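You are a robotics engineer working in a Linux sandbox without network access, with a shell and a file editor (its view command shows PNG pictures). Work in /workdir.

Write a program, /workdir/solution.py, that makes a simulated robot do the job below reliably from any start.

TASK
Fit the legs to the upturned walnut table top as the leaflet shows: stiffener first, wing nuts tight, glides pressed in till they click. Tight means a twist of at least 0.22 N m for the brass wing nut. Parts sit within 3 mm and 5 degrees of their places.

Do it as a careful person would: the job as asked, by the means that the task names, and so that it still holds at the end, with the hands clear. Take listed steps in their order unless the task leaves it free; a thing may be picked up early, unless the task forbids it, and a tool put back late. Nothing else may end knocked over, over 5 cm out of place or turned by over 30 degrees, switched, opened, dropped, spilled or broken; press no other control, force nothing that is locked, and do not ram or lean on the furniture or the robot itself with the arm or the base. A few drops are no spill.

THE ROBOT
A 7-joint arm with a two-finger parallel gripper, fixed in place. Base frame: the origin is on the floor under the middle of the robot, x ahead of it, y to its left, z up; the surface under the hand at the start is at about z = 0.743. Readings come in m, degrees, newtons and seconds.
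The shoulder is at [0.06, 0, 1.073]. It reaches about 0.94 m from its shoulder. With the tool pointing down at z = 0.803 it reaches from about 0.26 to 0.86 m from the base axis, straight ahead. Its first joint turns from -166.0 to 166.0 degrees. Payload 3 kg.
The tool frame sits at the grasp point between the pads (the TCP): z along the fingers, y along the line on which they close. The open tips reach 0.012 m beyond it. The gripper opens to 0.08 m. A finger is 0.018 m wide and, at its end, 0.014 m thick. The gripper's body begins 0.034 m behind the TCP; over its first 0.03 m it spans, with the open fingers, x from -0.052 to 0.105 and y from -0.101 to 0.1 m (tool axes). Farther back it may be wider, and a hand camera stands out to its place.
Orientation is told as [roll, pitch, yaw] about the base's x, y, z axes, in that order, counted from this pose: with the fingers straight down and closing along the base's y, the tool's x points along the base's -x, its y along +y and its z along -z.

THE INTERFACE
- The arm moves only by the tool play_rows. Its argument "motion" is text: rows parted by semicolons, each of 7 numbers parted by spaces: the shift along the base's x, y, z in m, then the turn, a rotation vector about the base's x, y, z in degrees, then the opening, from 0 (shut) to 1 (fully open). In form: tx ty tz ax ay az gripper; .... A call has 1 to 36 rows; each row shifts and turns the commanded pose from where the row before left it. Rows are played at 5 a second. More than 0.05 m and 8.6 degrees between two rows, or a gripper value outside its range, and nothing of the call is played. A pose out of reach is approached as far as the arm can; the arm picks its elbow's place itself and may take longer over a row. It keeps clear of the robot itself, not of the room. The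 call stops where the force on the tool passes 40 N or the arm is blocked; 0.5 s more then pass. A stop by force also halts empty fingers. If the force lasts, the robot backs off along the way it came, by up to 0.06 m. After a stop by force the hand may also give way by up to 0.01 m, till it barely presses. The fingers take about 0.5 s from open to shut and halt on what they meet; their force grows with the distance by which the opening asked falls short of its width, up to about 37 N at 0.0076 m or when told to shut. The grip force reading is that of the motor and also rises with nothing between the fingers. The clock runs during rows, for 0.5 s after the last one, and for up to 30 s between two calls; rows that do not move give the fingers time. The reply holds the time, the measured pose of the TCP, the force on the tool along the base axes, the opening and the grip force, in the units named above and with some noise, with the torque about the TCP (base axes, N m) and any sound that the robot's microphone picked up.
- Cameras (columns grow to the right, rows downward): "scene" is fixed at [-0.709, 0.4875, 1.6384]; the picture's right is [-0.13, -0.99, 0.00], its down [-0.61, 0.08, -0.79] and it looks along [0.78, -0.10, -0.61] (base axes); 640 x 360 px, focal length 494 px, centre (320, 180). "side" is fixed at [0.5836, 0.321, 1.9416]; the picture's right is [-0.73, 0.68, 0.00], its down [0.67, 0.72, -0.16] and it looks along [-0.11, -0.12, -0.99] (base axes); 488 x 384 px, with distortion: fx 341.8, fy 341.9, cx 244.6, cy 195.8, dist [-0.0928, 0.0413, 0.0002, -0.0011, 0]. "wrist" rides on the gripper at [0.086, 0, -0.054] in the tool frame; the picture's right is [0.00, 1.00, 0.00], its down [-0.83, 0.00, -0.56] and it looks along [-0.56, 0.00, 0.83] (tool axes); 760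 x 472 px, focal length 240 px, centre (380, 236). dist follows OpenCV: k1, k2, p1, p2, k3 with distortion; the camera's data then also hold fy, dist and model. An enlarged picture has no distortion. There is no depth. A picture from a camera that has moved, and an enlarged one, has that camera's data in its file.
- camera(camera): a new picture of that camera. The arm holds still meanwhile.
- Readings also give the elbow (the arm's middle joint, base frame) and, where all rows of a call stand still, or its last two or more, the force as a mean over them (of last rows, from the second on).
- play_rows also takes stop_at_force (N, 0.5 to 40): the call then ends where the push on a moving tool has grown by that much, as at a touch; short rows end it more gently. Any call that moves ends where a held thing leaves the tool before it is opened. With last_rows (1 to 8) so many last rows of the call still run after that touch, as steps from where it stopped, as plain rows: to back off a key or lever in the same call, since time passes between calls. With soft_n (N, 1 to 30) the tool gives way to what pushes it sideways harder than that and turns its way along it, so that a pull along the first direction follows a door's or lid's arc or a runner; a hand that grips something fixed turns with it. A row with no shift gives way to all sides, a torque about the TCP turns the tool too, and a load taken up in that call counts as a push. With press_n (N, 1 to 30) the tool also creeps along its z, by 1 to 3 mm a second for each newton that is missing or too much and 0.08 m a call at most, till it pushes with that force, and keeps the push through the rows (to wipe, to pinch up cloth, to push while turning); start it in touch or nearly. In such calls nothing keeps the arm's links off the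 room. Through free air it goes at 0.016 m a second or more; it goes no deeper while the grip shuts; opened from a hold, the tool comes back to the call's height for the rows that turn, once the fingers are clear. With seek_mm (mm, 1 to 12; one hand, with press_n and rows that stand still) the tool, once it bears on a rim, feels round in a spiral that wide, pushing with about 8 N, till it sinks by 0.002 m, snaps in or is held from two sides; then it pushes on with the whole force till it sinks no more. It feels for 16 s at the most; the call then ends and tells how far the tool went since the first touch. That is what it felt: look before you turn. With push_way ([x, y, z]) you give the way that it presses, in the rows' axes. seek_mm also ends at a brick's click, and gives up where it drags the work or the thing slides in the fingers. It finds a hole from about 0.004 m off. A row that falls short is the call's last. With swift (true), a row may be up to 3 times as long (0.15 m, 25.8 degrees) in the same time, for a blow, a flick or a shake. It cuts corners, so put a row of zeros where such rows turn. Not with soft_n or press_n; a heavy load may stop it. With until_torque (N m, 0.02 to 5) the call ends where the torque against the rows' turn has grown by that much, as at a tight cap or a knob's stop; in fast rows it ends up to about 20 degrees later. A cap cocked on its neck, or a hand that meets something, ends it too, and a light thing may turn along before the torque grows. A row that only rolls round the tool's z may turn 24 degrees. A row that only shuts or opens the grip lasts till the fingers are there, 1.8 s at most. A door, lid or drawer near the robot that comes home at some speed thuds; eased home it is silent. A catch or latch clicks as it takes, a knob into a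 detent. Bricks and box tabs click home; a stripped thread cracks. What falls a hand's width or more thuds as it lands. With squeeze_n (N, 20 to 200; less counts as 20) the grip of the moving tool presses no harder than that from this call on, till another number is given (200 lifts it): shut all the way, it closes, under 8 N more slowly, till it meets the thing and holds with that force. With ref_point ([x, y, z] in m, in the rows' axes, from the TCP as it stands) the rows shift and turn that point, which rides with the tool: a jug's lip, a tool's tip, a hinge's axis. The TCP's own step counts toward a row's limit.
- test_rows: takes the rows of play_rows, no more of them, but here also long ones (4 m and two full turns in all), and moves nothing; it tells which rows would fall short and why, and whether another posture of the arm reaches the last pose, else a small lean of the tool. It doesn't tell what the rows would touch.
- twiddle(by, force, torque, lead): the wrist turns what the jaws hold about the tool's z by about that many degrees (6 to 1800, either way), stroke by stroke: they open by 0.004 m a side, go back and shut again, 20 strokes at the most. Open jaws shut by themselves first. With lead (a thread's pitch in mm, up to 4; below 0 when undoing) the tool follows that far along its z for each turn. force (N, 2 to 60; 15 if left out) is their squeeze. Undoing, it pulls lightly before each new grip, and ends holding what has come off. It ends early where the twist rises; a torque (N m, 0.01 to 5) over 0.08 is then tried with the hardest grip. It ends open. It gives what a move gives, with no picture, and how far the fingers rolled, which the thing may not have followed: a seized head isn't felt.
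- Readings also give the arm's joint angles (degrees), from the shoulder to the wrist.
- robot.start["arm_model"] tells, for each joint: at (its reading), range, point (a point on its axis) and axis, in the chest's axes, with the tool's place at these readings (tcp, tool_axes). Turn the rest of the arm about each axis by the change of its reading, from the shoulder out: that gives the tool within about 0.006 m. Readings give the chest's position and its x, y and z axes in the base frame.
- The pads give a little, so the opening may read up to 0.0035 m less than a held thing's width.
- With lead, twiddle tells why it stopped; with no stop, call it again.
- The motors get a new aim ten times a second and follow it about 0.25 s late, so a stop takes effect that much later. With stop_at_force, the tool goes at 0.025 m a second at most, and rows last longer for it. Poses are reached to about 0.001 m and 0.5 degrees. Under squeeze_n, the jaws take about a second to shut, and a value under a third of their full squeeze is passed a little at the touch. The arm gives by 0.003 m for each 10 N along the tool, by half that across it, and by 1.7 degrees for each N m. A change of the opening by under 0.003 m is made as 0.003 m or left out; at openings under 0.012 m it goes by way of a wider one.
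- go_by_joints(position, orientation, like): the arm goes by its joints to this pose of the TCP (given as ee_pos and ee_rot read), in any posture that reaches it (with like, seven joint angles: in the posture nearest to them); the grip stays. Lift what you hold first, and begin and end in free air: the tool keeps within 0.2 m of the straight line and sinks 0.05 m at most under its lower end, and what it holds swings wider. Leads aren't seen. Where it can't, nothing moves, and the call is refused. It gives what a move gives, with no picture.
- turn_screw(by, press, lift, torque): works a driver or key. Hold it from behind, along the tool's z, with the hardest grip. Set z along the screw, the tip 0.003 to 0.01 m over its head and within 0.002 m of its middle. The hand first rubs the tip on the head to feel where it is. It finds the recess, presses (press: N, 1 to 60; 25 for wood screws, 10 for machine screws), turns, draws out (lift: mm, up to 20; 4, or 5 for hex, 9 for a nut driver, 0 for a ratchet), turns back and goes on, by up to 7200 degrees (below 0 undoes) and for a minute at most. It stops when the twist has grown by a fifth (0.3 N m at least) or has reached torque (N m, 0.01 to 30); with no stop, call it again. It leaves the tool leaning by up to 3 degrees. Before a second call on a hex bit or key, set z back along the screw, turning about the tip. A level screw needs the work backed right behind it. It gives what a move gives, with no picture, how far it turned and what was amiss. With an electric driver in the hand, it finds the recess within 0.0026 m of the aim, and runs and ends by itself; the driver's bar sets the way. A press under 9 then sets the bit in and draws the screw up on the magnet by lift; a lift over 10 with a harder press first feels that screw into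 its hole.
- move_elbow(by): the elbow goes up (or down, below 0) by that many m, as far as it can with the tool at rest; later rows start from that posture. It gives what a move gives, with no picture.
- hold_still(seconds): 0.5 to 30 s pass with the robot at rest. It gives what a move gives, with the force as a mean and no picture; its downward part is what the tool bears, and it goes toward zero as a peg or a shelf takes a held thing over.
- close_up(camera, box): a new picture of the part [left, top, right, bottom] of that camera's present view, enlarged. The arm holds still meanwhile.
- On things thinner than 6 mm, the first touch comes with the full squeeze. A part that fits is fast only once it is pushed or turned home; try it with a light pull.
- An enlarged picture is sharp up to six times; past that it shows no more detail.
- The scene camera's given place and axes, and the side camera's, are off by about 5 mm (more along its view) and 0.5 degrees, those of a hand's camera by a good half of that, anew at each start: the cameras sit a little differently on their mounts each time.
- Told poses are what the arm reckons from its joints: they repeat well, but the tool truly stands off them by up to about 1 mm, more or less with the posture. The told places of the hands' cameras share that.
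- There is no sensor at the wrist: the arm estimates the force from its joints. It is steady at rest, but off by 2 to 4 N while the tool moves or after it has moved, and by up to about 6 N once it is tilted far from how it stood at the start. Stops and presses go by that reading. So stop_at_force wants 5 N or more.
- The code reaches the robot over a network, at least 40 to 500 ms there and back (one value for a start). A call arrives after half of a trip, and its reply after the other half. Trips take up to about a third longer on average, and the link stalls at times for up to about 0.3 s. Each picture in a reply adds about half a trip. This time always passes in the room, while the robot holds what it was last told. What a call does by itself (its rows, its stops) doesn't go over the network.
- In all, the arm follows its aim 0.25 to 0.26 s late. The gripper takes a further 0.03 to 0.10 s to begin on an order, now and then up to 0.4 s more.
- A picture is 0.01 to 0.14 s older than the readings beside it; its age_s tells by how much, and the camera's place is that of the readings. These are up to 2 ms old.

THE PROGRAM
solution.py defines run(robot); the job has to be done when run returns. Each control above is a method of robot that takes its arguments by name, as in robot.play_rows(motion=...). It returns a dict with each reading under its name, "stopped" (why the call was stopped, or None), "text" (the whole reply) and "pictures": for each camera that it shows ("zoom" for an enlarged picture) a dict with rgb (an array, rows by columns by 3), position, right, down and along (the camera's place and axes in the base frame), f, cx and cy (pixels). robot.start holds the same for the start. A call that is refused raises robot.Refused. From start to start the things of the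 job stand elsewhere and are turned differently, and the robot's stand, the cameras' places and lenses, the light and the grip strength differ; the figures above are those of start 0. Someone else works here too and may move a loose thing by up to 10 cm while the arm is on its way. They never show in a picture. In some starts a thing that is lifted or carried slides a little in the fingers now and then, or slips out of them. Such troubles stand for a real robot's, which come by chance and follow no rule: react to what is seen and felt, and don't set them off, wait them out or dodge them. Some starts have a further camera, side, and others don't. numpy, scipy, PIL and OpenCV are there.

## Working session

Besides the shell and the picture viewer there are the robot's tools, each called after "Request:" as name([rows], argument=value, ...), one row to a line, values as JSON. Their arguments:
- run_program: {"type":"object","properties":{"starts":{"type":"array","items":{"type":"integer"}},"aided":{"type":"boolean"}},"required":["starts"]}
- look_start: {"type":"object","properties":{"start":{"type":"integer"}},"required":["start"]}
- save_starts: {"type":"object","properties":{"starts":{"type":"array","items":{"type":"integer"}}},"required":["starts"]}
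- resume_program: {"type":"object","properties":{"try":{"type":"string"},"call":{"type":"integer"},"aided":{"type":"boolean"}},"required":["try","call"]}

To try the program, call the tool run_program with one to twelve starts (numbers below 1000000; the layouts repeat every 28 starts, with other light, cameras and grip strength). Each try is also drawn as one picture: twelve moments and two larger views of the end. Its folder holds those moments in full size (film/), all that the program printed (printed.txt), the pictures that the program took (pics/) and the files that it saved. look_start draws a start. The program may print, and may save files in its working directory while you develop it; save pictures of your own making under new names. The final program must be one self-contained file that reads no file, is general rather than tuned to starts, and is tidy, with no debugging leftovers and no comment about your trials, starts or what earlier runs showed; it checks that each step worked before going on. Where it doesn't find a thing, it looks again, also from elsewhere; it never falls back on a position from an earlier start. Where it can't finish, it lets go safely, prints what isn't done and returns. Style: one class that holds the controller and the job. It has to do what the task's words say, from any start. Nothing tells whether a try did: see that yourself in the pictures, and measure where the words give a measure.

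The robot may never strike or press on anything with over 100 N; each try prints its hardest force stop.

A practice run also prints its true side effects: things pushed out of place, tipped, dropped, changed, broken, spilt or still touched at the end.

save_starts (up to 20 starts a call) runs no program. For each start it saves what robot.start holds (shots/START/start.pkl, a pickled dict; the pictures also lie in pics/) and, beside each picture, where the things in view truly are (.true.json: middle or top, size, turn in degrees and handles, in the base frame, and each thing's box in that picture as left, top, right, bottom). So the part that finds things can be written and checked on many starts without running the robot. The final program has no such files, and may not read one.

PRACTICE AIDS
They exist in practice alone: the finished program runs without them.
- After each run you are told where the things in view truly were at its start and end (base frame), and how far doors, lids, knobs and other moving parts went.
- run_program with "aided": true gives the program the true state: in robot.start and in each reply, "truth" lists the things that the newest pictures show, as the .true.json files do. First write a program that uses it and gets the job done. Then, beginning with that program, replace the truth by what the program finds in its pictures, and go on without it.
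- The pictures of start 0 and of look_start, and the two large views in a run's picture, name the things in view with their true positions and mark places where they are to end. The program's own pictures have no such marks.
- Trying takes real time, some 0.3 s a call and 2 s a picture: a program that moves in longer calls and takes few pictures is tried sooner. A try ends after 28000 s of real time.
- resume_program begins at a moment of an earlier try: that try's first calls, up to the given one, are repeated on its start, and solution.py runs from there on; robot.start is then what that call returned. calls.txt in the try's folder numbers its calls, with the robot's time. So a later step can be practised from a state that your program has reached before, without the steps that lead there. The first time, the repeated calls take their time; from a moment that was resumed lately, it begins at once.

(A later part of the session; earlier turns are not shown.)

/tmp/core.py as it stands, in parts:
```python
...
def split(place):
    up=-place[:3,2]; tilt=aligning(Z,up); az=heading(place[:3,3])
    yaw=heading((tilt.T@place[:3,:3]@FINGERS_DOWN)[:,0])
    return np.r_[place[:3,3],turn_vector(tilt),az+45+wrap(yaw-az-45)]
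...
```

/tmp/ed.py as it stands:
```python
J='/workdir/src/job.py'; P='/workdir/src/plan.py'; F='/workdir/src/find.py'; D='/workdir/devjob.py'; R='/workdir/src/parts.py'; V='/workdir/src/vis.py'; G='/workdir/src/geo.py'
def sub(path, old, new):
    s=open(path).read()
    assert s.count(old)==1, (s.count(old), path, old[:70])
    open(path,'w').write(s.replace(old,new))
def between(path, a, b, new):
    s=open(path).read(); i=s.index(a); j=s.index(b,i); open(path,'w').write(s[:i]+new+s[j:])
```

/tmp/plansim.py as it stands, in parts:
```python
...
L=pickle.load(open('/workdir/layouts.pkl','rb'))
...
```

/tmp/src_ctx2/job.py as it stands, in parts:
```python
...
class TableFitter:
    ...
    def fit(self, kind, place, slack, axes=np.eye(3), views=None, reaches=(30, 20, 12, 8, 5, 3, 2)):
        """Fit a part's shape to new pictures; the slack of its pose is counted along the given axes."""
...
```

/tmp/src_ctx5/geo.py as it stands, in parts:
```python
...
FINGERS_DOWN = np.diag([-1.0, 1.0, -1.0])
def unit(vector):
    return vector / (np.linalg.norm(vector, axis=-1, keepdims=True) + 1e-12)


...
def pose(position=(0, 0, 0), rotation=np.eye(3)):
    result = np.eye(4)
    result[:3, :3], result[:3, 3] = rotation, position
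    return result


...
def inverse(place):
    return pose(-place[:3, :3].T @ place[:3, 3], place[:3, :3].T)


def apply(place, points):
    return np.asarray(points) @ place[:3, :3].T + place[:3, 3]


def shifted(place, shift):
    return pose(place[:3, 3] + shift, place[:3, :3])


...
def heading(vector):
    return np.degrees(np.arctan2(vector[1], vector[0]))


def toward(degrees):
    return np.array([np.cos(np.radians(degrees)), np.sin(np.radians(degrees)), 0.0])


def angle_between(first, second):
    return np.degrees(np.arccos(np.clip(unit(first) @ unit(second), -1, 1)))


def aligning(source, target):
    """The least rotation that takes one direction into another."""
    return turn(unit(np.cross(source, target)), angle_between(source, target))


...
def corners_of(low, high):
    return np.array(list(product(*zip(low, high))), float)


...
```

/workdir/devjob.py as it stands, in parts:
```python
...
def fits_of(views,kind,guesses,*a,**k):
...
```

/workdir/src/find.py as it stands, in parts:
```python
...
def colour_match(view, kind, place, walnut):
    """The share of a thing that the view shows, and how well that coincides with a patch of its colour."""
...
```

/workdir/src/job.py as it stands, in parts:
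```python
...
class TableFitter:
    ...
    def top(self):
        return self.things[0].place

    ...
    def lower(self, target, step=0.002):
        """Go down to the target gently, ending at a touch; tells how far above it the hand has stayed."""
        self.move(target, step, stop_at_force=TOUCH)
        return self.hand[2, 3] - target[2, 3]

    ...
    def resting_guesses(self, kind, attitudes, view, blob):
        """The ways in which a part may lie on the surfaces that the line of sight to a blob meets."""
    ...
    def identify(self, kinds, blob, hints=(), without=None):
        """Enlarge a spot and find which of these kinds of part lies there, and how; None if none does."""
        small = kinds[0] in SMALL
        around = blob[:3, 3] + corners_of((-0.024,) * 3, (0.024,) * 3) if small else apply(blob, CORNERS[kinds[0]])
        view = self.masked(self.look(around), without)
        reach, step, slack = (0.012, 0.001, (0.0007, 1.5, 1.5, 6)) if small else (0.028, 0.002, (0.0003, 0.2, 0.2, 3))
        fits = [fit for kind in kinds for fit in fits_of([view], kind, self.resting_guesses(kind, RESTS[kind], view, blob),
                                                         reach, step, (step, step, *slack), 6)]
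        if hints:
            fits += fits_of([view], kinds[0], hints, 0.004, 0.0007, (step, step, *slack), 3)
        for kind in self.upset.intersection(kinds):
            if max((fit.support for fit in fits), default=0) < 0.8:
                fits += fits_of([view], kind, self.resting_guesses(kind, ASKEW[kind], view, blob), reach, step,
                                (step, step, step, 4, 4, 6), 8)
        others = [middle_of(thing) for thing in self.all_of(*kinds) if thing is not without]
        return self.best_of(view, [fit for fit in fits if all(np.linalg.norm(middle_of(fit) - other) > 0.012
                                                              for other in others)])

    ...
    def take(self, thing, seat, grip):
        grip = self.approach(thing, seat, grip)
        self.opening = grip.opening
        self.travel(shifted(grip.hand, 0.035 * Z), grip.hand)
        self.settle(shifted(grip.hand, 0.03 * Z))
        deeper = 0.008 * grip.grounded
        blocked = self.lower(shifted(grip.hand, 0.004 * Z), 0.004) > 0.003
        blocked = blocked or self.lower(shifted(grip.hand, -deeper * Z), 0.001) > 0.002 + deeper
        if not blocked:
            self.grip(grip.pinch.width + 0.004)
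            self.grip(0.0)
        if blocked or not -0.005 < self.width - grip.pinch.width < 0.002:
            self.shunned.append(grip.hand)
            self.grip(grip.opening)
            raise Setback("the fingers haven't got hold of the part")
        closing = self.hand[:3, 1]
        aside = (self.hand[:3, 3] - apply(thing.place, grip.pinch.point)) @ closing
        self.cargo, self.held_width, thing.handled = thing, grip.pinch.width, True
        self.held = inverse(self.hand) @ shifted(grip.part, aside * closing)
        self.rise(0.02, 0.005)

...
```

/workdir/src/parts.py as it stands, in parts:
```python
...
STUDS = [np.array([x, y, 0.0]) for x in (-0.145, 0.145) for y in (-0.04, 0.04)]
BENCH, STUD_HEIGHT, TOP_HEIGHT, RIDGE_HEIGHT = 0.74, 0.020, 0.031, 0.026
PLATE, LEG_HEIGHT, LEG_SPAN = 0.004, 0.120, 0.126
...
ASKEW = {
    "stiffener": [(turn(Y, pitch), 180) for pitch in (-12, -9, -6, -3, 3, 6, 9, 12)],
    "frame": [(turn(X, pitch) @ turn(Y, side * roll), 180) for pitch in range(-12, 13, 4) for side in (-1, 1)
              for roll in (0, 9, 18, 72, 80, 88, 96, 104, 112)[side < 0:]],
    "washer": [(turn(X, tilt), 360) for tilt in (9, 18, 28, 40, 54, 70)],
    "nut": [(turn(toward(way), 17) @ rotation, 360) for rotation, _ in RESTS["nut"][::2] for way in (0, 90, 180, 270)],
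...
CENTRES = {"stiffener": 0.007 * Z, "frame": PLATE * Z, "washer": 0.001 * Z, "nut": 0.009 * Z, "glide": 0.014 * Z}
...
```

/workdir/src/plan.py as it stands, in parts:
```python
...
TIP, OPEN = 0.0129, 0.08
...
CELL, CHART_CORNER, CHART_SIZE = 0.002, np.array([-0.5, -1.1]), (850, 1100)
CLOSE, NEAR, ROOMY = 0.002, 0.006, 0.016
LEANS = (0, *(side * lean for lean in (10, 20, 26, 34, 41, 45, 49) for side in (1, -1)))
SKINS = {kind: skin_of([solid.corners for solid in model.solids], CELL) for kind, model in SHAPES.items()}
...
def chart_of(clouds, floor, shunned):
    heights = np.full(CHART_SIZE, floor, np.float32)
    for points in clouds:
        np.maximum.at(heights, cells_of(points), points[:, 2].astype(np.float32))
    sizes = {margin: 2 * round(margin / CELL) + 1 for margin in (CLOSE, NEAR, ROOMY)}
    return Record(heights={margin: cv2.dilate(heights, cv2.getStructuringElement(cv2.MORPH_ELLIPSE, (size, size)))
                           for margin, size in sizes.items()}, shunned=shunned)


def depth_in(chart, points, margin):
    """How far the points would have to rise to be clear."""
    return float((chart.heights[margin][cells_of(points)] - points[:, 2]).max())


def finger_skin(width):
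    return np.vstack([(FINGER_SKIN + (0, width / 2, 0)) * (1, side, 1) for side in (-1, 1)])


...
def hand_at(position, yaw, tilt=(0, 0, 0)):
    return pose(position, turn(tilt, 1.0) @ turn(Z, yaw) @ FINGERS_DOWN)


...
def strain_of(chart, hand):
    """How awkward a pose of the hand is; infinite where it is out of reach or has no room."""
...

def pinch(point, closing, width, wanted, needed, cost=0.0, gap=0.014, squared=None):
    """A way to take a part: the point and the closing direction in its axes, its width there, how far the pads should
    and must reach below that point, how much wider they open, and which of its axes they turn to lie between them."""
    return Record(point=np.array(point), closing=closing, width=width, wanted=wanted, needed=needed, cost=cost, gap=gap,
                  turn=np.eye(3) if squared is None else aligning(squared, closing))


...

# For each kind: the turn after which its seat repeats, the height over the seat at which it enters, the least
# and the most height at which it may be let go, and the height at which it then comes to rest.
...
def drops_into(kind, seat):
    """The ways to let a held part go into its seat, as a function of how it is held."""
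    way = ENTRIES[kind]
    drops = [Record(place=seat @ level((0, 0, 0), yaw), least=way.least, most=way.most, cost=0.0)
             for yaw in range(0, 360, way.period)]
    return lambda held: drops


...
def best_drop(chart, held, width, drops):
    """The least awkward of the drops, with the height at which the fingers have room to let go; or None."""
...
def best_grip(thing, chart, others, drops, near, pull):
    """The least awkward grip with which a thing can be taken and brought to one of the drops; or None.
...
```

```bash
cd /workdir; ls runs | tail -12; grep -n "washer OK" runs/044*/log.txt | sed 's/ | 2nd.*//; s/  */ /g' | awk '{print}' | cut -c1-120 | head -90
```

```text
034_start1
035_start0
035_start5
036_start3
037_start3
038_start3
039_start3
040_start3
041_start3
042_start3
043_start3
044_start3
4:198 refind washer OK [-344.8 20.1 -4.5] yaw 45 tilt 0.2 sup 0.81 shown 1.00 ovl 0.80
8:213 scan washer OK [-355.1 -10.3 -7.6] yaw -81 tilt 27.0 sup 0.90 shown 1.00 ovl 0.71
14:225 refind washer OK [-355.1 -10.2 -7.7] yaw -81 tilt 27.0 sup 0.87 shown 1.00 ovl 0.71
23:245 refind washer OK [-353.7 -13.5 -7.4] yaw -80 tilt 26.5 sup 0.98 shown 1.00 ovl 0.71
28:257 refind washer OK [-352.1 1.6 -7.6] yaw -105 tilt 28.6 sup 0.86 shown 1.00 ovl 0.80
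33:266 refind washer OK [-352.1 1.9 -7.3] yaw -101 tilt 28.7 sup 0.87 shown 1.00 ovl 0.77
38:277 check_cargo washer OK slip [ 0.75 -0.01 -0.48 0.61 1.5 0.29] sup 0.99 shown 1.00 ovl 0.23
39:284 refind washer OK [ 1. -105.7 2. ] yaw -150 tilt 1.0 sup 0.96 shown 1.00 ovl 0.84
44:293 refind washer OK [ 0.5 -105.1 0.5] yaw 45 tilt 0.5 sup 0.97 shown 1.00 ovl 0.52
45:296 refind washer OK [ 0.6 -105.1 0.6] yaw 45 tilt 0.3 sup 0.95 shown 1.00 ovl 0.68
51:312 scan washer OK [-444.5 49.7 -30.8] yaw 45 tilt 0.4 sup 0.89 shown 1.00 ovl 0.84
56:321 refind washer OK [-444.7 49.3 -30.6] yaw 45 tilt 0.4 sup 0.95 shown 1.00 ovl 0.80
61:332 check_cargo washer OK slip [ 0.51 0. -0.76 -0.18 0.55 -0. ] sup 1.02 shown 1.00 ovl 0.53
62:339 refind washer OK [-64.4 105.1 0.6] yaw 45 tilt 0.3 sup 0.94 shown 1.00 ovl 0.82
66:345 refind washer OK [-64.6 105. 0.8] yaw 45 tilt 0.4 sup 0.96 shown 1.00 ovl 0.81
73:363 scan washer OK [-227.3 -48.7 -30.9] yaw 45 tilt 0.6 sup 0.87 shown 1.00 ovl 0.85
79:375 refind washer OK [-227.5 -48.8 -30.8] yaw 45 tilt 0.2 sup 0.92 shown 1.00 ovl 0.70
85:386 check_cargo washer OK slip [ 0.37 -0.03 -0.76 0.1 0.17 0. ] sup 1.00 shown 1.00 ovl 0.40
86:393 refind washer OK [ 64.8 105.4 0.4] yaw 45 tilt 0.5 sup 0.94 shown 1.00 ovl 0.33
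90:397 refind washer OK [ 64.8 105. 0.3] yaw 45 tilt 0.3 sup 0.95 shown 1.00 ovl 0.69
91:400 refind washer OK [ 65.1 105.3 0.3] yaw 45 tilt 0.4 sup 0.95 shown 1.00 ovl 0.27
105:431 scan washer OK [-185.5 350.3 0.9] yaw -171 tilt 33.5 sup 0.75 shown 1.00 ovl 0.27
110:441 refind washer OK [-343.9 79.4 -4.9] yaw 45 tilt 0.4 sup 0.83 shown 1.00 ovl 0.79
114:458 scan washer OK [30.8 0.6 1.4] yaw -51 tilt 2.7 sup 0.82 shown 1.00 ovl 0.89
120:470 refind washer OK [30.9 1. 0.5] yaw 45 tilt 0.4 sup 0.86 shown 1.00 ovl 0.80
126:481 check_cargo washer OK slip [ 0.03 -0.02 -0.84 0.19 0.32 0. ] sup 1.00 shown 1.00 ovl 0.66
127:488 refind washer OK [ 0.1 -105.7 1. ] yaw 90 tilt 0.1 sup 0.96 shown 1.00 ovl 0.34
132:495 refind washer OK [ 0.2 -105.7 0.3] yaw 45 tilt 0.4 sup 0.96 shown 1.00 ovl 0.54
133:498 refind washer OK [ 0.4 -105.1 0.2] yaw 45 tilt 0.5 sup 0.91 shown 1.00 ovl 0.45
140:514 scan washer OK [-334.4 39.3 -6.1] yaw 70 tilt 37.4 sup 0.97 shown 1.00 ovl 0.84
145:523 refind washer OK [-334.5 39.4 -6.6] yaw 70 tilt 37.5 sup 0.86 shown 1.00 ovl 0.72
146:526 refind washer OK [-334.9 39.3 -7. ] yaw 92 tilt 28.9 sup 0.96 shown 1.00 ovl 0.78
147:529 refind washer OK [-334.7 39.3 -6.5] yaw 91 tilt 29.1 sup 0.86 shown 1.00 ovl 0.85
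157:553 refind washer OK [-335.5 39.1 -7.6] yaw 92 tilt 26.2 sup 0.87 shown 1.00 ovl 0.85
160:564 check_cargo washer OK slip [ 0.1 -0.01 -1.54 0.04 1.68 0. ] sup 0.96 shown 1.00 ovl 0.60
161:571 refind washer OK [ 0.3 -105.4 0.4] yaw 45 tilt 0.4 sup 0.97 shown 1.00 ovl 0.32
165:577 refind washer OK [ 0.2 -105.1 0.5] yaw 45 tilt 0.4 sup 0.98 shown 1.00 ovl 0.33
178:603 scan washer OK [-197.5 61. 0.1] yaw 45 tilt 0.1 sup 0.98 shown 1.00 ovl 0.79
194:624 scan washer OK [-117.5 0. 3.7] yaw 92 tilt 16.2 sup 0.79 shown 1.00 ovl 0.93
197:630 refind washer OK [-117.1 0. 3.8] yaw 93 tilt 15.9 sup 0.92 shown 1.00 ovl 0.82
206:651 refind washer OK [-116.9 5.8 3.9] yaw 93 tilt 14.6 sup 0.98 shown 1.00 ovl 0.72
215:671 refind washer OK [-118.5 3.6 3.6] yaw 93 tilt 15.4 sup 0.90 shown 1.00 ovl 0.63
221:683 refind washer OK [-116.4 -9.3 12.3] yaw -175 tilt 40.9 sup 0.66 shown 1.00 ovl 0.63
222:686 refind washer OK [-347. -101.1 -5. ] yaw 45 tilt 0.4 sup 0.86 shown 1.00 ovl 0.76
232:712 scan washer OK [-152. 21.5 4.9] yaw 45 tilt 0.4 sup 0.97 shown 1.00 ovl 0.70
237:717 refind washer OK [-151.9 21.4 5. ] yaw 45 tilt 0.4 sup 0.97 shown 1.00 ovl 0.42
238:718 scan washer OK [-159.4 -70. -1.3] yaw 57 tilt 17.9 sup 1.00 shown 1.00 ovl 0.41
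239:721 refind washer OK [-151.7 21.8 4.9] yaw 45 tilt 0.3 sup 0.97 shown 1.00 ovl 0.52
244:733 check_cargo washer OK slip [ 1.78 -0.03 0.32 0.04 0.04 0.04] sup 1.04 shown 1.00 ovl 0.58
245:740 refind washer OK [-64.5 104.7 0.6] yaw 45 tilt 0.5 sup 1.00 shown 1.00 ovl 0.82
250:749 refind washer OK [-64.9 104.4 0.6] yaw 45 tilt 0.6 sup 0.98 shown 1.00 ovl 0.82
258:765 scan washer OK [-165.3 -23.5 0.4] yaw -158 tilt 28.2 sup 0.70 shown 0.62 ovl 0.27
259:766 scan washer OK [112.8 -80.3 2.6] yaw -110 tilt 10.2 sup 0.97 shown 1.00 ovl 0.81
```

```bash
cd /workdir; grep -n "CASE\|PLAN\|RESULT\|SB\|NOGRIP\|NOTFOUND\|STOP\|shut" runs/044*/log.txt | sed 's/  */ /g' | cut -c1-170 | head -90
```

```text
1:CASE ridge
5:205 shut pos [172.8 561.9 774. ] F [-1.5 -0.69 2.27] Tz 0.1 w 0.0224 
12:PLAN [-355.1 -10.3 -7.6] yaw -81 tilt 27.0 lean 20 cost 6.9 [-0.89 -4.82 3.5 ]
15:232 shut pos [139.2 553.6 775.2] F [-1.33 -0.21 2.52] Tz -0.03 w 0.0 
17:SB the fingers haven't got hold of the part
21:PLAN [-355.1 -10.2 -7.7] yaw -81 tilt 27.0 lean 34 cost 7.1 [-0.9 -4.82 3.49]
24:252 shut pos [137.3 550. 775.4] F [-1.42 0.61 1.56] Tz 0.2 w 0.0 
26:SB the fingers haven't got hold of the part
31:PLAN [-352.1 1.6 -7.6] yaw -105 tilt 28.6 lean 41 cost 8.1 [ 0.96 -4.74 3.63]
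34:271 STOP pos [149.2 560.7 772.8] F [-0.9 0.3 1.3] Tz 0.16 w 0.0381 stopped in row 11: the force on the tool changed by as much as was asked; the commanded po 
36:273 shut pos [149.2 560.7 772.8] F [-1.13 0.64 0.78] Tz 0.16 w 0.0221 
40:RESULT [ 1. -105.7 2. ] yaw -150 tilt 1.0
42:CASE holder edge
46:302 STOP pos [328.9 228.8 783.2] F [-1.5 -0.1 0.5] Tz -0.08 w 0.0381 stopped in row 9: the force on the tool changed by as much as was asked; the commanded pos 
48:304 shut pos [328.9 228.8 783. ] F [-1.43 0.09 0.59] Tz -0.03 w 0.0221 
54:PLAN [-444.5 49.7 -30.8] yaw 45 tilt 0.4 lean 0 cost 9.8 [0. 0. 1.]
57:326 STOP pos [123.7 653.9 752. ] F [-1.8 0. 1. ] Tz 0.1 w 0.0381 stopped in row 9: the force on the tool changed by as much as was asked; the commanded pos 
59:328 shut pos [123.8 653.9 752. ] F [-2.03 0.3 0.51] Tz 0.11 w 0.0228 
63:RESULT [-64.4 105.1 0.6] yaw 45 tilt 0.3
64:CASE rim
67:352 STOP pos [431.8 423.5 783.2] F [-0.3 1.4 2.2] Tz 0.02 w 0.0377 stopped in row 9: the force on the tool changed by as much as was asked; the commanded pos 
69:354 shut pos [431.8 423.5 783.2] F [-0.4 1.86 1.72] Tz 0.03 w 0.0221 
77:PLAN [-227.3 -48.7 -30.9] yaw 45 tilt 0.6 lean 0 cost 13.0 [-3.89 3.89 0.94]
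80:380 STOP pos [207.7 430.2 752.2] F [ 0. -1. 3.] Tz 0.17 w 0.0384 stopped in row 9: the force on the tool changed by as much as was asked; the commanded pos 
82:381 STOP pos [207.7 429.7 752.1] F [-0.04 -1.93 5.29] Tz 0.01 w 0.0333 stopped in row 1: the force on the tool passed its limit at 40 N (the readings are from af 
83:382 shut pos [207.7 429.7 752.1] F [ 0.25 -0.38 1.76] Tz 0.0 w 0.0228 
87:RESULT [ 64.8 105.4 0.4] yaw 45 tilt 0.5
88:CASE plate
92:405 STOP pos [518.2 334. 783. ] F [-0.6 -1.5 4.7] Tz -0.1 w 0.0384 stopped in row 10: the force on the tool changed by as much as was asked; the commanded po 
94:407 shut pos [518.1 334. 783.1] F [-0.4 -0.99 1.89] Tz -0.07 w 0.0221 
107:NOGRIP [-185.5 350.3 0.9] yaw -171 tilt 33.5
108:CASE stiff
111:450 shut pos [215.9 603.3 773.1] F [-0.87 -0.69 1.07] Tz 0.1 w 0.0224 
118:PLAN [30.8 0.6 1.4] yaw -51 tilt 2.7 lean 1 cost 9.7 [0. 0. 1.]
122:475 STOP pos [425.7 282.6 783.4] F [-2.1 1.6 0.3] Tz 0.16 w 0.0377 stopped in row 9: the force on the tool changed by as much as was asked; the commanded pos 
124:477 shut pos [425.8 282.6 783.4] F [-2.3 1.66 0.55] Tz 0.15 w 0.0221 
128:RESULT [ 0.1 -105.7 1. ] yaw 90 tilt 0.1
130:CASE ridge out
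134:503 STOP pos [329.4 229.3 783.2] F [-2.1 -0.1 1.7] Tz -0.13 w 0.0384 stopped in row 8: the force on the tool changed by as much as was asked; the commanded pos 
136:505 shut pos [329.5 229.3 783.2] F [-1.9 -0.12 1.58] Tz -0.13 w 0.0228 
143:PLAN [-334.4 39.3 -6.1] yaw 70 tilt 37.4 lean 0 cost 11.9 [0. 0. 1.]
148:537 shut pos [199. 562.8 775.9] F [-0.43 -0.16 2.01] Tz -0.02 w 0.0 
150:SB the fingers haven't got hold of the part
155:PLAN [-334.7 39.3 -6.5] yaw 91 tilt 29.1 lean 20 cost 6.7 [-0.21 -4.8 3.68]
158:560 shut pos [198.5 563.9 775.1] F [-2.07 0.46 2.12] Tz 0.01 w 0.0221 
162:RESULT [ 0.3 -105.4 0.4] yaw 45 tilt 0.4
163:CASE top edge
166:582 STOP pos [328.8 230.1 783.5] F [-1.3 0.1 0.2] Tz 0.05 w 0.0381 stopped in row 9: the force on the tool changed by as much as was asked; the commanded pos 
168:583 STOP pos [328.6 230.2 784.8] F [-5.16 -4.12 14.89] Tz -0.06 w 0.0381 stopped in row 1: the force on the tool passed its limit at 40 N (the readings are from af 
169:584 shut pos [328.9 230.4 783.1] F [-1.55 0.16 0.95] Tz 0.12 w 0.0221 
179:PLAN [-197.5 61. 0.1] yaw 45 tilt 0.1 lean 20 cost 6.0 [-3.89 3.89 1.01]
186:SB a part is no longer where it was
195:PLAN [-117.5 0. 3.7] yaw 92 tilt 16.2 lean 26 cost 7.4 [-0.32 -5.27 2.54]
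198:638 shut pos [325.5 380.7 786.6] F [-0.36 -1.44 3.68] Tz -0.14 w 0.0 
200:SB the fingers haven't got hold of the part
204:PLAN [-117.1 0. 3.8] yaw 93 tilt 15.9 lean 26 cost 8.6 [-0.29 -5.28 2.5 ]
207:658 shut pos [329.9 385.1 786.8] F [-2.04 -0.66 1.77] Tz -0.03 w 0.0 
209:SB the fingers haven't got hold of the part
213:PLAN [-116.9 5.8 3.9] yaw 93 tilt 14.6 lean 41 cost 8.9 [-0.26 -5.32 2.38]
216:678 shut pos [327. 384.6 785.9] F [-1.1 -0.69 2.35] Tz -0.15 w 0.0 
218:SB the fingers haven't got hold of the part
219:CASE stud
223:693 shut pos [ 86.2 477.9 773.2] F [-2.56 -2.15 1.62] Tz 0.03 w 0.0224 
233:PLAN [-152. 21.5 4.9] yaw 45 tilt 0.4 lean 0 cost 10.6 [-2.75 -4.76 1.02]
240:727 STOP pos [308.5 422.1 787. ] F [-1.5 -1. 1.8] Tz 0.01 w 0.0377 stopped in row 11: the force on the tool changed by as much as was asked; the commanded po 
242:729 shut pos [308.5 422.1 787.1] F [-1.7 -1.34 1.28] Tz -0.02 w 0.0221 
246:RESULT [-64.5 104.7 0.6] yaw 45 tilt 0.5
248:CASE plate2
251:754 STOP pos [430.9 423.6 783.1] F [-1.4 -1.6 1.4] Tz -0.02 w 0.0381 stopped in row 9: the force on the tool changed by as much as was asked; the commanded pos 
253:756 shut pos [430.9 423.6 783.1] F [-0.87 -1.44 1.31] Tz -0.06 w 0.0221 
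262:NOGRIP [-165.3 -23.5 0.4] yaw -158 tilt 28.2
```

```bash
cd /workdir; ls runs/044*/ | head -20; cat runs/044*/printed.txt | tail -5; grep -rh "passed its limit" runs/*/log.txt | wc -l; grep -r "passed its limit" runs/*/log.txt | sed 's/stopped in.*//; s/  */ /g' | cut -c1-130 | tail -20
```

```text
calls.txt
dbg
film
film.png
joints.pkl
log.txt
pics
printed.txt
solution.py
views.pkl
18
runs/008_start2/log.txt:18 STOP pos [ 577. -378.7 825.8] lag [ 1. -0.7 16.7 0. 0. -0.1] F [-0.5 0.9 1.2] T [ 0.03 -0.02 0.12] w 0.
runs/008_start2/log.txt:20 STOP pos [ 580.4 -378. 821.3] lag [ 5.8 0.3 62.3 3.88 -0.93 0.45] F [-0.7 0.4 0.2] T [-0.09 -0.12 0. ] 
runs/008_start2/log.txt:20 at pos [ 580.4 -378. 821.3] lag [0. 0. 0. 0. 0. 0.] F [-0.7 0.4 0.2] T [-0.09 -0.12 0. ] w 0.04 ff 0.1 
runs/023_start2/log.txt:255 STOP pos [473. 333.4 781.6] lag [0. 0. 0. 0. 0. 0.] F [-0.04 -0.44 3.07] T [ 0.05 -0.02 0.15] w 0.0 
runs/023_start2/log.txt:255 shut pos [473. 333.4 781.6] lag [0. 0. 0. 0. 0. 0.] F [-0.04 -0.44 3.07] T [ 0.05 -0.02 0.15] w 0.0 
runs/025_start2/log.txt:206 STOP pos [ 395.2 -144.7 895.6] lag [0. 0. 0. 0. 0. 0.] F [-1.1 2.6 1. ] T [-0.27 0.01 0. ] w 0.023 
runs/025_start2/log.txt:206 SETBACK in set_down 
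runs/025_start2/log.txt:213 STOP pos [ 606.7 -144.4 895.7] lag [0. 0. 0. 0. 0. 0.] F [-8.75 4.24 41.31] T [-0.21 -0.02 0.04] w 0.0
runs/025_start2/log.txt:213 SETBACK in set_down 
runs/025_start2/log.txt:220 STOP pos [606.6 -78.4 895.3] lag [0. 0. 0. 0. 0. 0.] F [-8.33 -0.8 40.21] T [-0.15 0.01 -0.01] w 0.023
runs/025_start2/log.txt:220 SETBACK in set_down 
runs/026_start3/log.txt:394 STOP pos [271.8 378.7 798. ] F [ 1.75 -1.59 2.99] Tz -0.11 w 0.0306 
runs/039_start3/log.txt:332 STOP pos [371.2 199.1 837.6] F [-3.9 1.2 3.2] Tz -0.16 w 0.0374 
runs/039_start3/log.txt:SB 
runs/039_start3/log.txt:368 STOP pos [430.9 419.9 868.1] F [-1.3 -1.3 1.7] Tz -0.05 w 0.0136 
runs/039_start3/log.txt:SB 
runs/044_start3/log.txt:381 STOP pos [207.7 429.7 752.1] F [-0.04 -1.93 5.29] Tz 0.01 w 0.0333 
runs/044_start3/log.txt:583 STOP pos [328.6 230.2 784.8] F [-5.16 -4.12 14.89] Tz -0.06 w 0.0381 
```

```bash
cd /workdir; cp -r src /tmp/src_ctx6; cat > /tmp/p1.py <<'EOF'
exec(open('/tmp/ed.py').read())
sub(P,"CLOSE, NEAR, ROOMY = 0.002, 0.006, 0.016","BARE, CLOSE, NEAR, ROOMY = 0.0, 0.002, 0.006, 0.016")
sub(P,"for margin in (CLOSE, NEAR, ROOMY)}","for margin in (BARE, CLOSE, NEAR, ROOMY)}")
between(P,"def pinch(point","# For each kind: the turn after",'''def pinch(point, closing, width, wanted, needed, cost=0.0, gap=0.014, squared=None, play=0.0):
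    """A way to take a part: the point and the closing direction in its axes, its width there, how far the pads should
    and must reach below that point, how much wider they open, which of its axes they turn to lie between them and,
    where they meet a thin edge, by how much they may stand off it to either side."""
    return Record(point=np.array(point), closing=closing, width=width, wanted=wanted, needed=needed, cost=cost, gap=gap,
                  turn=np.eye(3) if squared is None else aligning(squared, closing), play=play)


def pinches_of(kind, place):
    up = place[2, :3]
    across = unit(np.cross(Z, up)) if abs(up[2]) < 0.997 else X
    if kind == "stiffener":
        return [pinch((x, 0, 0.007), Y, 0.014, 0.0008, -0.001, 60 * abs(x)) for x in np.linspace(-0.08, 0.08, 9)]
    if kind == "frame":
        return [pinch((0, side * 0.1237, 0.095), turn(X, -9.8 * side) @ Y, 0.022, 0.014, 0.012, gap=0.024)
                for side in (-1, 1)]
    if kind == "nut" and abs(up[2]) < 0.75:
        return [pinch((0, 0, 0.013), unit(X - up[0] * up), 0.038, 0.012, 0.004),
                pinch((0, 0, 0.0075), unit(Z - up[2] * up), 0.015, 0.005, 0.002, 2, squared=Z)]
    if kind == "nut":
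        return [pinch((0, 0, 0.013), X, 0.039, 0.009 if up[2] > 0 else 0.006, 0.001, 2, play=0.004),
                *(pinch((0, 0, 0.005), toward(90 + yaw), 0.016, 0.0035, 0.0, abs(yaw) / 15) for yaw in range(-18, 19, 9))]
    closings = [turn(Z, yaw) @ across for yaw in range(0, 180, 15)]
    if kind == "washer":
        return [pinch(CENTRES[kind], closing, 0.024, 0.006, -0.0012, play=0.0075) for closing in closings]
    if abs(up[2]) < 0.97:
        return [pinch((0, 0, 0.018), across, 0.026, 0.005, 0.002)]
    return [pinch((0, 0, 0.0155), closing, 0.026, 0.004, 0.002) for closing in closings]


def finger_room(others, way, hand, point, reach):
    """The best way to fit the fingers in round a point: opened less, moved aside or raised; None if there is none."""
    best, sideways = None, unit(np.cross(hand[:3, 1], Z))
    asides = way.play * np.array([0, -0.4, 0.4, -0.7, 0.7, -1, 1]) if way.play else [0]
    for margin, gap, aside in product((CLOSE, BARE), (way.gap, 0.007), asides):
        cost = 1.5 * (gap < way.gap) + 3 * (margin < CLOSE) + 200 * abs(aside)
        if best and cost >= best.cost:
            continue
        start = shifted(hand, aside * sideways)
        fingers = apply(start, np.vstack([finger_skin(way.width + gap), finger_skin(way.width - 0.002)]))
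        lift = max(0.0, depth_in(others, fingers, margin) + 0.001)
        x, _, z = apply(inverse(start), point - lift * Z)
        cover = min(TIP - z, 0.009 - abs(x)) if way.play else reach - lift
        cost += 1.5 * (depth_in(others, fingers, NEAR) > lift) + 300 * lift + 1500 * bool(way.play) * max(0, 0.003 - cover)
        if cover >= way.needed and cost < (best.cost if best else np.inf):
            best = Record(hand=shifted(start, lift * Z), pinch=way, opening=way.width + gap, cost=cost,
                          deeper=(lift + 0.002) * (lift > 0.001 and cover < 0.002 and way.play > 0))
    return best


def grips_on(thing, chart, others):
    """All poses in which the hand can take a thing, given the charts with and without that thing."""
    found = []
    for way in pinches_of(thing.kind, thing.place):
        point, closing = apply(thing.place, way.point), thing.place[:3, :3] @ way.closing
        if abs(closing[2]) > 0.38:
            continue
        roll = aligning(closing * (1, 1, 0), closing)
        for side, lean in product((-90, 90), LEANS):
            rotation = roll @ turn(Z, heading(closing) + side) @ turn(Y, lean) @ FINGERS_DOWN
            tips = (corners_of((-0.009, 0, TIP - 0.0038), (0.009, 0, TIP - 0.0038)) @ rotation[2]).min()
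            reach = way.wanted + 0.003 * abs(np.sin(np.radians(lean)))
            hand = pose(point - rotation @ (0, 0, 0.0038) - roll[:, 2] * (reach + tips), rotation)
            grip = np.isfinite(strain_of(chart, shifted(hand, reach * Z))) and finger_room(others, way, hand, point, reach)
            if grip:
                grip.cost += way.cost + strain_of(chart, grip.hand)
                grip.part = thing.place @ pose(way.point, way.turn) @ pose(-way.point)
                found.append(grip)
    return sorted((grip for grip in found if np.isfinite(grip.cost)), key=lambda grip: grip.cost)


''')
sub(J,"""        deeper = 0.008 * grip.grounded
        blocked = self.lower(shifted(grip.hand, 0.004 * Z), 0.004) > 0.003
        blocked = blocked or self.lower(shifted(grip.hand, -deeper * Z), 0.001) > 0.002 + deeper
""","""        blocked = self.lower(shifted(grip.hand, 0.004 * Z), 0.004) > 0.003
        blocked = blocked or self.lower(shifted(grip.hand, -grip.deeper * Z), 0.001) > 0.002 + grip.deeper
""")
sub(J,"""                fits += fits_of([view], kind, self.resting_guesses(kind, ASKEW[kind], view, blob), reach, step,
                                (step, step, step, 4, 4, 6), 8)
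""","""                guesses = self.resting_guesses(kind, ASKEW[kind], view, blob)
                fits += [fit for fit in fits_of([view], kind, guesses, reach, step, (step, step, step, 4, 4, 6), 8)
                         if colour_match(view, kind, fit.place, self.walnut).overlap > 0.5]
""")
EOF
python3 /tmp/p1.py; cat /tmp/plansim.py; cat /tmp/rightsim.py
```

```text
exec(open('/workdir/dev.py').read())
import sys,copy
L=pickle.load(open('/workdir/layouts.pkl','rb'))
def sim(th,verbose=True):
    top=th[0].place; bench=top[2,3]-TOP_HEIGHT
    wall=np.array([(x,y,0.6) for x in (-0.655,0.655) for y in np.arange(-0.2,0.5,0.002)])
    def chart(*wo): return chart_of([apply(t.place,SKINS[t.kind]) for t in th if not any(t is w for w in wo)]+[apply(top,wall)],bench,[])
    seats=seats_in_order(); out=[]; near=hand_at((0.4,0,1),0)
    for seat in seats:
        sp=(seat.host.part.place if seat.host else top)@seat.place
        for k in range(5):
            t0=time.time()
            loose=sorted([t for t in th if t.kind==seat.kind and not any(s.part is t for s in seats)],key=lambda t:np.linalg.norm(t.place[:3,3]-sp[:3,3]))
            ch=chart(); g=None
            for t in loose:
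                g=best_grip(t,ch,chart(t),drops_into(t.kind,sp),near,0.003)
                if g: break
            if g:
                t.place=sp; seat.part=t; out.append('%s%.0f/%.1f%s'%(seat.kind[0],angle_between(g.hand[:3,2],-Z),g.cost,'w'*(g.pinch.width>0.03))+('(%.0fs)'%(time.time()-t0) if time.time()-t0>3 else '')); break
            for t in loose:
                o=chart(t); dr=drops_onto(t,top,o); g=best_grip(t,ch,o,dr,near,0.003)
                if g: break
            if g:
                held=inverse(g.hand)@t.place; d=best_drop(o,held,g.pinch.width,dr(held)); out.append('STAGE-%s%.0f/%.1f->tilt%.0f'%(t.kind[0],angle_between(g.hand[:3,2],-Z),g.cost,tilt_of(d.place))+('(%.0fs)'%(time.time()-t0) if time.time()-t0>3 else '')); t.place=d.place
                if tilt_of(t.place)>92 and tilt_of(t.place)<110: t.place=resting(t.kind,turn(unit(np.cross(t.place[:3,2],Z)),tilt_of(t.place)-90)@t.place[:3,:3],middle_of(t),top[2,3])
            else:
                out.append('FAIL-%s%s'%(seat.kind,[(inverse(top)@t.place)[:2,3].round(2).tolist() for t in loose])); t=loose[0]; t.place=sp; seat.part=t; break
    return ' '.join(out)
if __name__=='__main__':
    for s in map(int,sys.argv[1:]):
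        t=time.time(); print(s,sim(L[s]),'%.0fs'%(time.time()-t),flush=True)
exec(open('/workdir/dev.py').read())
import sys,copy
L=pickle.load(open('/workdir/layouts.pkl','rb'))
def land(kind,p,z):
    t=tilt_of(p); R=p[:3,:3]
    if kind=='nut':
        if t<43: return resting(kind,aligning(R[:,2],Z)@R,p[:3,3],z)
        yaw=heading(R[:,2])+90
        if t<105: return resting(kind,turn(Z,yaw)@turn(Y,np.random.choice([-18,18]))@turn(X,90),p[:3,3],z)
        if t<170: return resting(kind,turn(Z,yaw)@turn(X,121),p[:3,3],z)
        return p
    if kind=='glide':
        if t<10: return p
        yaw=heading(R[:,2])+90
        return resting(kind,turn(Z,yaw)@turn(X,48 if t<70 else 90 if t<112 else 180),p[:3,3],z)
def trial(th,kind,att,rng):
    th=copy.deepcopy(th); top=th[0].place; bench=top[2,3]-TOP_HEIGHT; seats=seats_in_order(); src=None
    for seat in seats:
        if seat.kind==kind: break
        t=next(t for t in th if t.kind==seat.kind and not any(s.part is t for s in seats)); seat.part=t; t.place=top@seat.place
    seat=[s for s in seats if s.kind==kind][rng.integers(4)]
    sp=(seat.host.part.place if seat.host else top)@seat.place
    t=[t for t in th if t.kind==kind][rng.integers(4)]
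    wall=np.array([(x,y,0.6) for x in (-0.655,0.655) for y in np.arange(-0.2,0.5,0.002)]); sh=[]
    def chart(*wo): return chart_of([apply(t.place,SKINS[t.kind]) for t in th if not any(t is w for w in wo)]+[apply(top,wall)],bench,sh)
    o=chart(t); a=t.place[:3,3].copy()
    while True:
        u=np.clip(rng.uniform(-0.2,1.1),0,1); xy=a+(sp[:3,3]-a)*u+rng.normal(size=3)*0.025
        loc=apply(inverse(top),xy); z=top[2,3] if abs(loc[0])<.2 and abs(loc[1])<.145 else bench
        p=resting(kind,turn(Z,rng.uniform(0,360))@att,xy,z)
        if depth_in(o,apply(p,SKINS[kind]),CLOSE)<0.0015: break
    t.place=p; out=['%s t%.0f'%((loc[:2]*1e3).round(),tilt_of(p))]; near=hand_at((0.4,0,1),0); t0=time.time()
    for k in range(7):
        ch=chart()
        g=best_grip(t,ch,o,drops_into(kind,sp),near,0.003)
        if g: return True,' '.join(out+['seat %.0fs'%(time.time()-t0)])
        dr=drops_onto(t,top,o); g=best_grip(t,ch,o,dr,near,0.003)
        if not g: return False,' '.join(out+['FAIL %.0fs'%(time.time()-t0)])
        held=inverse(g.hand)@g.part; d=best_drop(o,held,g.pinch.width,dr(held)); sh.append(shifted(d.place,d.height*Z)@inverse(held))
        out.append('w%.0f/l%.0f->t%.0f/l%.0f/h%.0f'%(g.pinch.width*1e3,angle_between(g.hand[:3,2],-Z),tilt_of(d.place),angle_between(sh[-1][:3,2],-Z),d.height*1e3)); t.place=land(kind,d.place,top[2,3])
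    return False,' '.join(out+['LOOP'])
if __name__=='__main__':
    kind=sys.argv[1]; rng=np.random.default_rng(int(sys.argv[2])); A=[r for r,_ in RESTS[kind][1:]] or [np.eye(3)]
    if kind=='nut': A=[A[1],A[1],A[2],A[4],A[0]]
    for i in range(int(sys.argv[3])):
        s=int(rng.integers(14)); ok,msg=trial(L[s],kind,A[i%len(A)],rng); print(s,msg,flush=True)
```

```bash
cd /workdir; cat > /tmp/p2.py <<'EOF'
exec(open('/tmp/ed.py').read())
sub(P,"""        cost += 1.5 * (depth_in(others, fingers, NEAR) > lift) + 300 * lift + 1500 * bool(way.play) * max(0, 0.003 - cover)
        if cover >= way.needed and cost < (best.cost if best else np.inf):
            best = Record(hand=shifted(start, lift * Z), pinch=way, opening=way.width + gap, cost=cost,
                          deeper=(lift + 0.002) * (lift > 0.001 and cover < 0.002 and way.play > 0))
""","""        lack = max(0.0, 0.003 - cover) if way.play else 0.0
        cost += (1.5 * (depth_in(others, fingers, NEAR) > lift) + 300 * lift
                 + lack * (1500 + 60 * angle_between(hand[:3, 2], -Z)))
        if cover >= way.needed and cost < (best.cost if best else np.inf):
            best = Record(hand=shifted(start, lift * Z), pinch=way, opening=way.width + gap, cost=cost,
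                          deeper=(lift + 0.002) * (min(lift, lack) > 0.001))
""")
sub(P,"grip = np.isfinite(strain_of(chart, shifted(hand, reach * Z))) and finger_room(others, way, hand, point, reach)","grip = finger_room(others, way, hand, point, reach)")
EOF
python3 /tmp/p2.py; nproc; (python3 /tmp/plansim.py 0 1 2 3 4 5 6 > /tmp/o1.txt &  python3 /tmp/plansim.py 7 8 9 10 11 12 13 > /tmp/o2.txt; wait); cat /tmp/o1.txt /tmp/o2.txt
```

```text
2
0 s20/5.4 f10/2.9 f10/3.2 w10/3.5 w0/3.8 w10/3.5 w10/3.4 n0/0.9 n0/1.2 n0/0.6 n0/0.7 g0/0.2 g10/1.3 g34/10.4 g0/0.3 14s
1 s0/0.8 f10/3.1 f10/3.0 w10/3.4 w10/3.4 w10/3.4 w10/3.4 n0/1.1 n0/0.8 n0/0.7 n0/1.4 g10/2.7 g0/0.4 g0/0.6 STAGE-g45/17.6->tilt104(4s) g49/6.8 18s
2 s10/4.3 f10/2.8 f10/2.9 w10/3.3 w0/3.7 w10/3.4 w10/3.5 n0/1.2 n10/3.1 n0/0.9 n0/0.6 g0/0.1 g10/1.2 g0/0.5 g0/0.4 14s
3 s0/1.0 f10/2.9 f10/3.1 w10/3.4 w0/3.8 w10/3.4 w10/3.6 n10/1.9 n0/0.9 n0/1.0 n0/0.7 g0/0.2 g41/8.4 g10/1.2 g0/0.3 13s
4 s0/2.1 f10/3.1 f10/3.3 w10/3.4 w10/3.4 w10/3.4 w10/3.4 n0/1.0 n20/2.9 n0/0.7 n26/4.7w g41/8.9 g10/4.3 g0/0.3 g0/0.3 13s
5 s10/2.1 f10/2.9 f10/2.9 w0/3.2 w10/3.7 w10/3.4 w10/3.4 n0/0.7 n0/0.6 n20/4.5w n0/0.9 g0/0.7 g0/0.4 g0/0.3 STAGE-g41/16.1->tilt104(11s) g34/8.8 24s
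6 s0/2.1 f10/2.9 f10/3.0 w10/3.4 w10/3.4 w10/3.4 w10/3.4 n10/2.3 n0/0.7 n0/0.8 n0/0.9 g10/1.2 g0/0.3 g20/2.3 g10/1.3 12s
7 s0/3.6 f10/2.9 f10/3.0 w10/3.4 w10/3.5 w10/3.4 w10/3.5 n26/7.4 n0/0.8 n0/0.8 n0/0.6 g26/5.3 g0/0.4 g0/0.3 g0/0.3 14s
8 s20/3.0 f14/3.4 f10/3.1 w10/3.4 w10/3.4 w10/3.4 w10/3.4 n0/0.8 n0/0.8 n34/9.6w n0/0.7 g10/1.2 g0/0.3 g0/0.4 g10/1.3 13s
9 s10/3.0 f10/2.8 f14/3.4 w10/3.3 w10/3.4 w10/3.3 w10/3.3 n0/0.9 n0/0.6 n10/3.2 n0/0.7 g41/6.6 g0/0.4 g0/0.1 g0/0.2 13s
10 s0/5.1 f10/2.9 f10/3.0 w10/3.5 w10/3.5 w10/3.5 w0/3.8 n0/0.7 n0/0.9 n0/1.0 n0/1.5 g34/6.5 g0/0.8 g0/0.3 g20/2.4 14s
11 s10/1.9 f10/2.9 f10/3.0 w10/3.4 w10/3.4 w10/3.4 w20/4.5 n0/1.0 n10/1.1 n0/0.9 n0/0.8 g34/6.6 g0/0.3 g0/0.3 g10/1.3 12s
12 s0/1.0 f10/2.8 f10/2.9 w10/3.4 w10/3.4 w10/3.4 w0/3.7 n0/2.2 n0/0.8 n10/1.4 n0/0.8 g0/0.1 g0/0.2 g0/0.2 g26/4.0 14s
13 s0/4.6 f10/2.9 f10/3.2 w10/3.4 w10/3.6 w10/3.5 w10/3.7 n10/1.1 n10/3.3 n0/1.1 n0/0.9 g20/2.9 g0/0.6 g0/0.3 g0/0.6 13s
```

```bash
cd /workdir; cat > /tmp/t1.py <<'EOF'
exec(open('/tmp/plansim.py').read().split("def sim")[0])
import sys
if len(sys.argv)>1: exec(open('/tmp/src_ctx6/plan.py').read())
th=L[3]; top=th[0].place; bench=top[2,3]-TOP_HEIGHT
def chart(*wo): return chart_of([apply(t.place,SKINS[t.kind]) for t in th if not any(t is w for w in wo)],bench,[])
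w=[t for t in th if t.kind=='washer'][0]
G=grips_on(w,chart(),chart(w))
for g in G[:6]: print('%.2f lean %.0f'%(g.cost,angle_between(g.hand[:3,2],-Z)),apply(inverse(g.hand),apply(w.place,CENTRES['washer']))*1e3,g.opening,getattr(g,'deeper',None))
g=best_grip(w,chart(),chart(w),drops_into('washer',top@pose(STUDS[0]+PLATE*Z)),hand_at((0.4,0,1),0),0.003)
print('%.2f lean %.0f'%(g.cost,angle_between(g.hand[:3,2],-Z)),apply(inverse(g.hand),apply(w.place,CENTRES['washer']))*1e3,g.opening,getattr(g,'deeper',None))
held=inverse(g.hand)@g.part
d=best_drop(chart(w),held,g.pinch.width,drops_into('washer',top@pose(STUDS[0]+PLATE*Z))(held)); print(d.height,d.strain)
EOF
python3 /tmp/t1.py; python3 /tmp/t1.py old
```

```text
2.09 lean 10 [-0.695  0.     7.743] 0.038 0.0
2.48 lean 10 [0.695 0.    7.743] 0.038 0.0
2.59 lean 20 [-1.574  0.     8.126] 0.038 0.0
2.89 lean 26 [-2.108  0.     8.123] 0.038 0.0
2.98 lean 20 [1.574 0.    8.126] 0.038 0.0
3.00 lean 26 [-2.108 -0.     8.123] 0.038 0.0
2.80 lean 10 [-0.695  0.     7.743] 0.038 0.0
0.003 0.5012885104565064
2.09 lean 10 [-0.695  0.     7.743] 0.038 None
2.48 lean 10 [0.695 0.    7.743] 0.038 None
2.59 lean 20 [-1.574  0.     8.126] 0.038 None
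2.89 lean 26 [-2.108  0.     8.123] 0.038 None
2.98 lean 20 [1.574 0.    8.126] 0.038 None
3.00 lean 26 [-2.108 -0.     8.123] 0.038 None
2.80 lean 10 [-0.695  0.     7.743] 0.038 None
0.003 0.5012885104565064
```

```bash
cd /workdir; grep -h "  host" runs/02[6-9]*/log.txt runs/03[0-5]*/log.txt | awk '{print $3, $NF}' | sort | awk '{a[$1]=a[$1]" "$2} END{for(k in a) print k, a[k]}' | fold -w 200; grep -h "TOP shifted" runs/*/log.txt | head; grep -c "" runs/035_start0/calls.txt; grep -l "LOST" runs/*/log.txt | while read f; do echo $f; grep -B3 LOST $f | grep ">>\|LOST" | cut -c1-120; done 2>/dev/null | tail -40
```

```text
frame  0.41 0.69 0.71 0.74 0.77 0.77 0.78 0.80 0.81 0.82 0.83 0.86 0.87 0.87 0.89 0.90 0.90 0.92
top  0.33 0.34 0.34 0.35 0.37 0.37 0.38 0.39 0.39 0.41 0.42 0.42 0.42 0.43 0.44 0.64 0.73 0.75 0.77 0.77 0.78 0.79 0.81 0.82 0.82 0.82 0.83 0.83 0.83 0.84 0.85 0.86 0.87 0.88 0.88 0.88 0.88 0.89 0.90 
0.91 0.92 0.92 0.92 0.93 0.93 0.93 0.93 0.94 0.94 0.94 0.94 0.94 0.95 0.95 0.96 0.97 0.97 0.97 0.97 0.97 0.98 0.98 0.98 0.98 0.99 0.99 1.00 1.00 1.00
149 TOP shifted [-1.14 -0.38  0.    0.    0.    0.  ]
176 TOP shifted [1.19 0.87 0.   0.   0.   0.  ]
875 TOP shifted [-1.95 -2.33  0.   -0.   -0.   -0.37]
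485 TOP shifted [-1.11 -0.48  0.    0.    0.    0.  ]
675
runs/023_start2/log.txt
297 >> insert washer t=81
299 LOST pos [537.5 174.5 873.1] lag [0. 0. 0. 0. 0. 0.] F [-0.1  1.2 -1.1] T [-0.13 -0.01 -0.05] w 0.0 stopped in row 1
runs/025_start2/log.txt
220 >> recover t=224
220 >> set_down t=224
222 LOST pos [547.5 -28.3 914.6] lag [0. 0. 0. 0. 0. 0.] F [-0.2  1.1 -0.2] T [-0.04  0.06 -0.01] w 0.0 stopped in row 1
runs/034_start0/log.txt
697 LOST pos [363.1 397.4 817.4] F [-0.7  0.7 -0.8] Tz 0.01 w 0.0 stopped in row 5: the held thing left the tool; the co
724 LOST pos [362.8 396.2 819.9] F [-1.2  0.7  0.2] Tz -0.1 w 0.0 stopped in row 5: the held thing left the tool; the co
752 >> insert nut t=1221
754 LOST pos [362.6 396.8 832.1] F [-2.3 -0.1  0.6] Tz -0.14 w 0.0 stopped in row 3: the held thing left the tool; the c
runs/035_start0/log.txt
363 >> insert nut t=436
365 LOST pos [798.6 119.  869. ] F [-1.7 -0.6  0. ] Tz -0.01 w 0.0 stopped in row 4: the held thing left the tool; the c
runs/035_start5/log.txt
256 >> insert washer t=279
258 LOST pos [314.5 377.7 869.7] F [-0.8  1.6 -0.1] Tz -0.11 w 0.0 stopped in row 12: the held thing left the tool; the 
382 >> insert nut t=478
384 LOST pos [529.3 318.2 871.2] F [ 0.   0.1 -0.2] Tz -0.04 w 0.0 stopped in row 18: the held thing left the tool; the 
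457 LOST pos [884.9 103.5 781.7] F [-1.4 -1.  -1.4] Tz -0.09 w 0.0 stopped in row 5: the held thing left the tool; the c
478 >> insert nut t=641
480 LOST pos [819.2 112.2 833. ] F [-0.2  0.2 -1.2] Tz -0.12 w 0.0 stopped in row 8: the held thing left the tool; the c
runs/036_start3/log.txt
315 LOST pos [437.4 339.5 930.3] F [-1.7  0.   0.1] Tz 0.01 w 0.0 stopped in row 22: the held thing left the tool; the c
runs/041_start3/log.txt
450 LOST pos [416.  330.4 805.8] F [-2.9  0.8 -1.7] Tz -0.21 w 0.0 stopped in row 5: the held thing left the tool; the c
runs/042_start3/log.txt
316 >> set_down t=20
321 LOST pos [430.8 425.4 798.6] F [-1.05  0.08  4.59] Tz 0.01 w 0.0 stopped in row 11: the held thing left the tool; th
runs/043_start3/log.txt
668 >> take nut t=446
680 LOST pos [339.  235.6 885.8] F [ 0.1 -1.3 -0.5] Tz -0.21 w 0.0 stopped in row 3: the held thing left the tool; the c
725 LOST pos [440.7 335.2 806.3] F [-1.5 -1.6 -2. ] Tz -0.17 w 0.0 stopped in row 5: the held thing left the tool; the c
```

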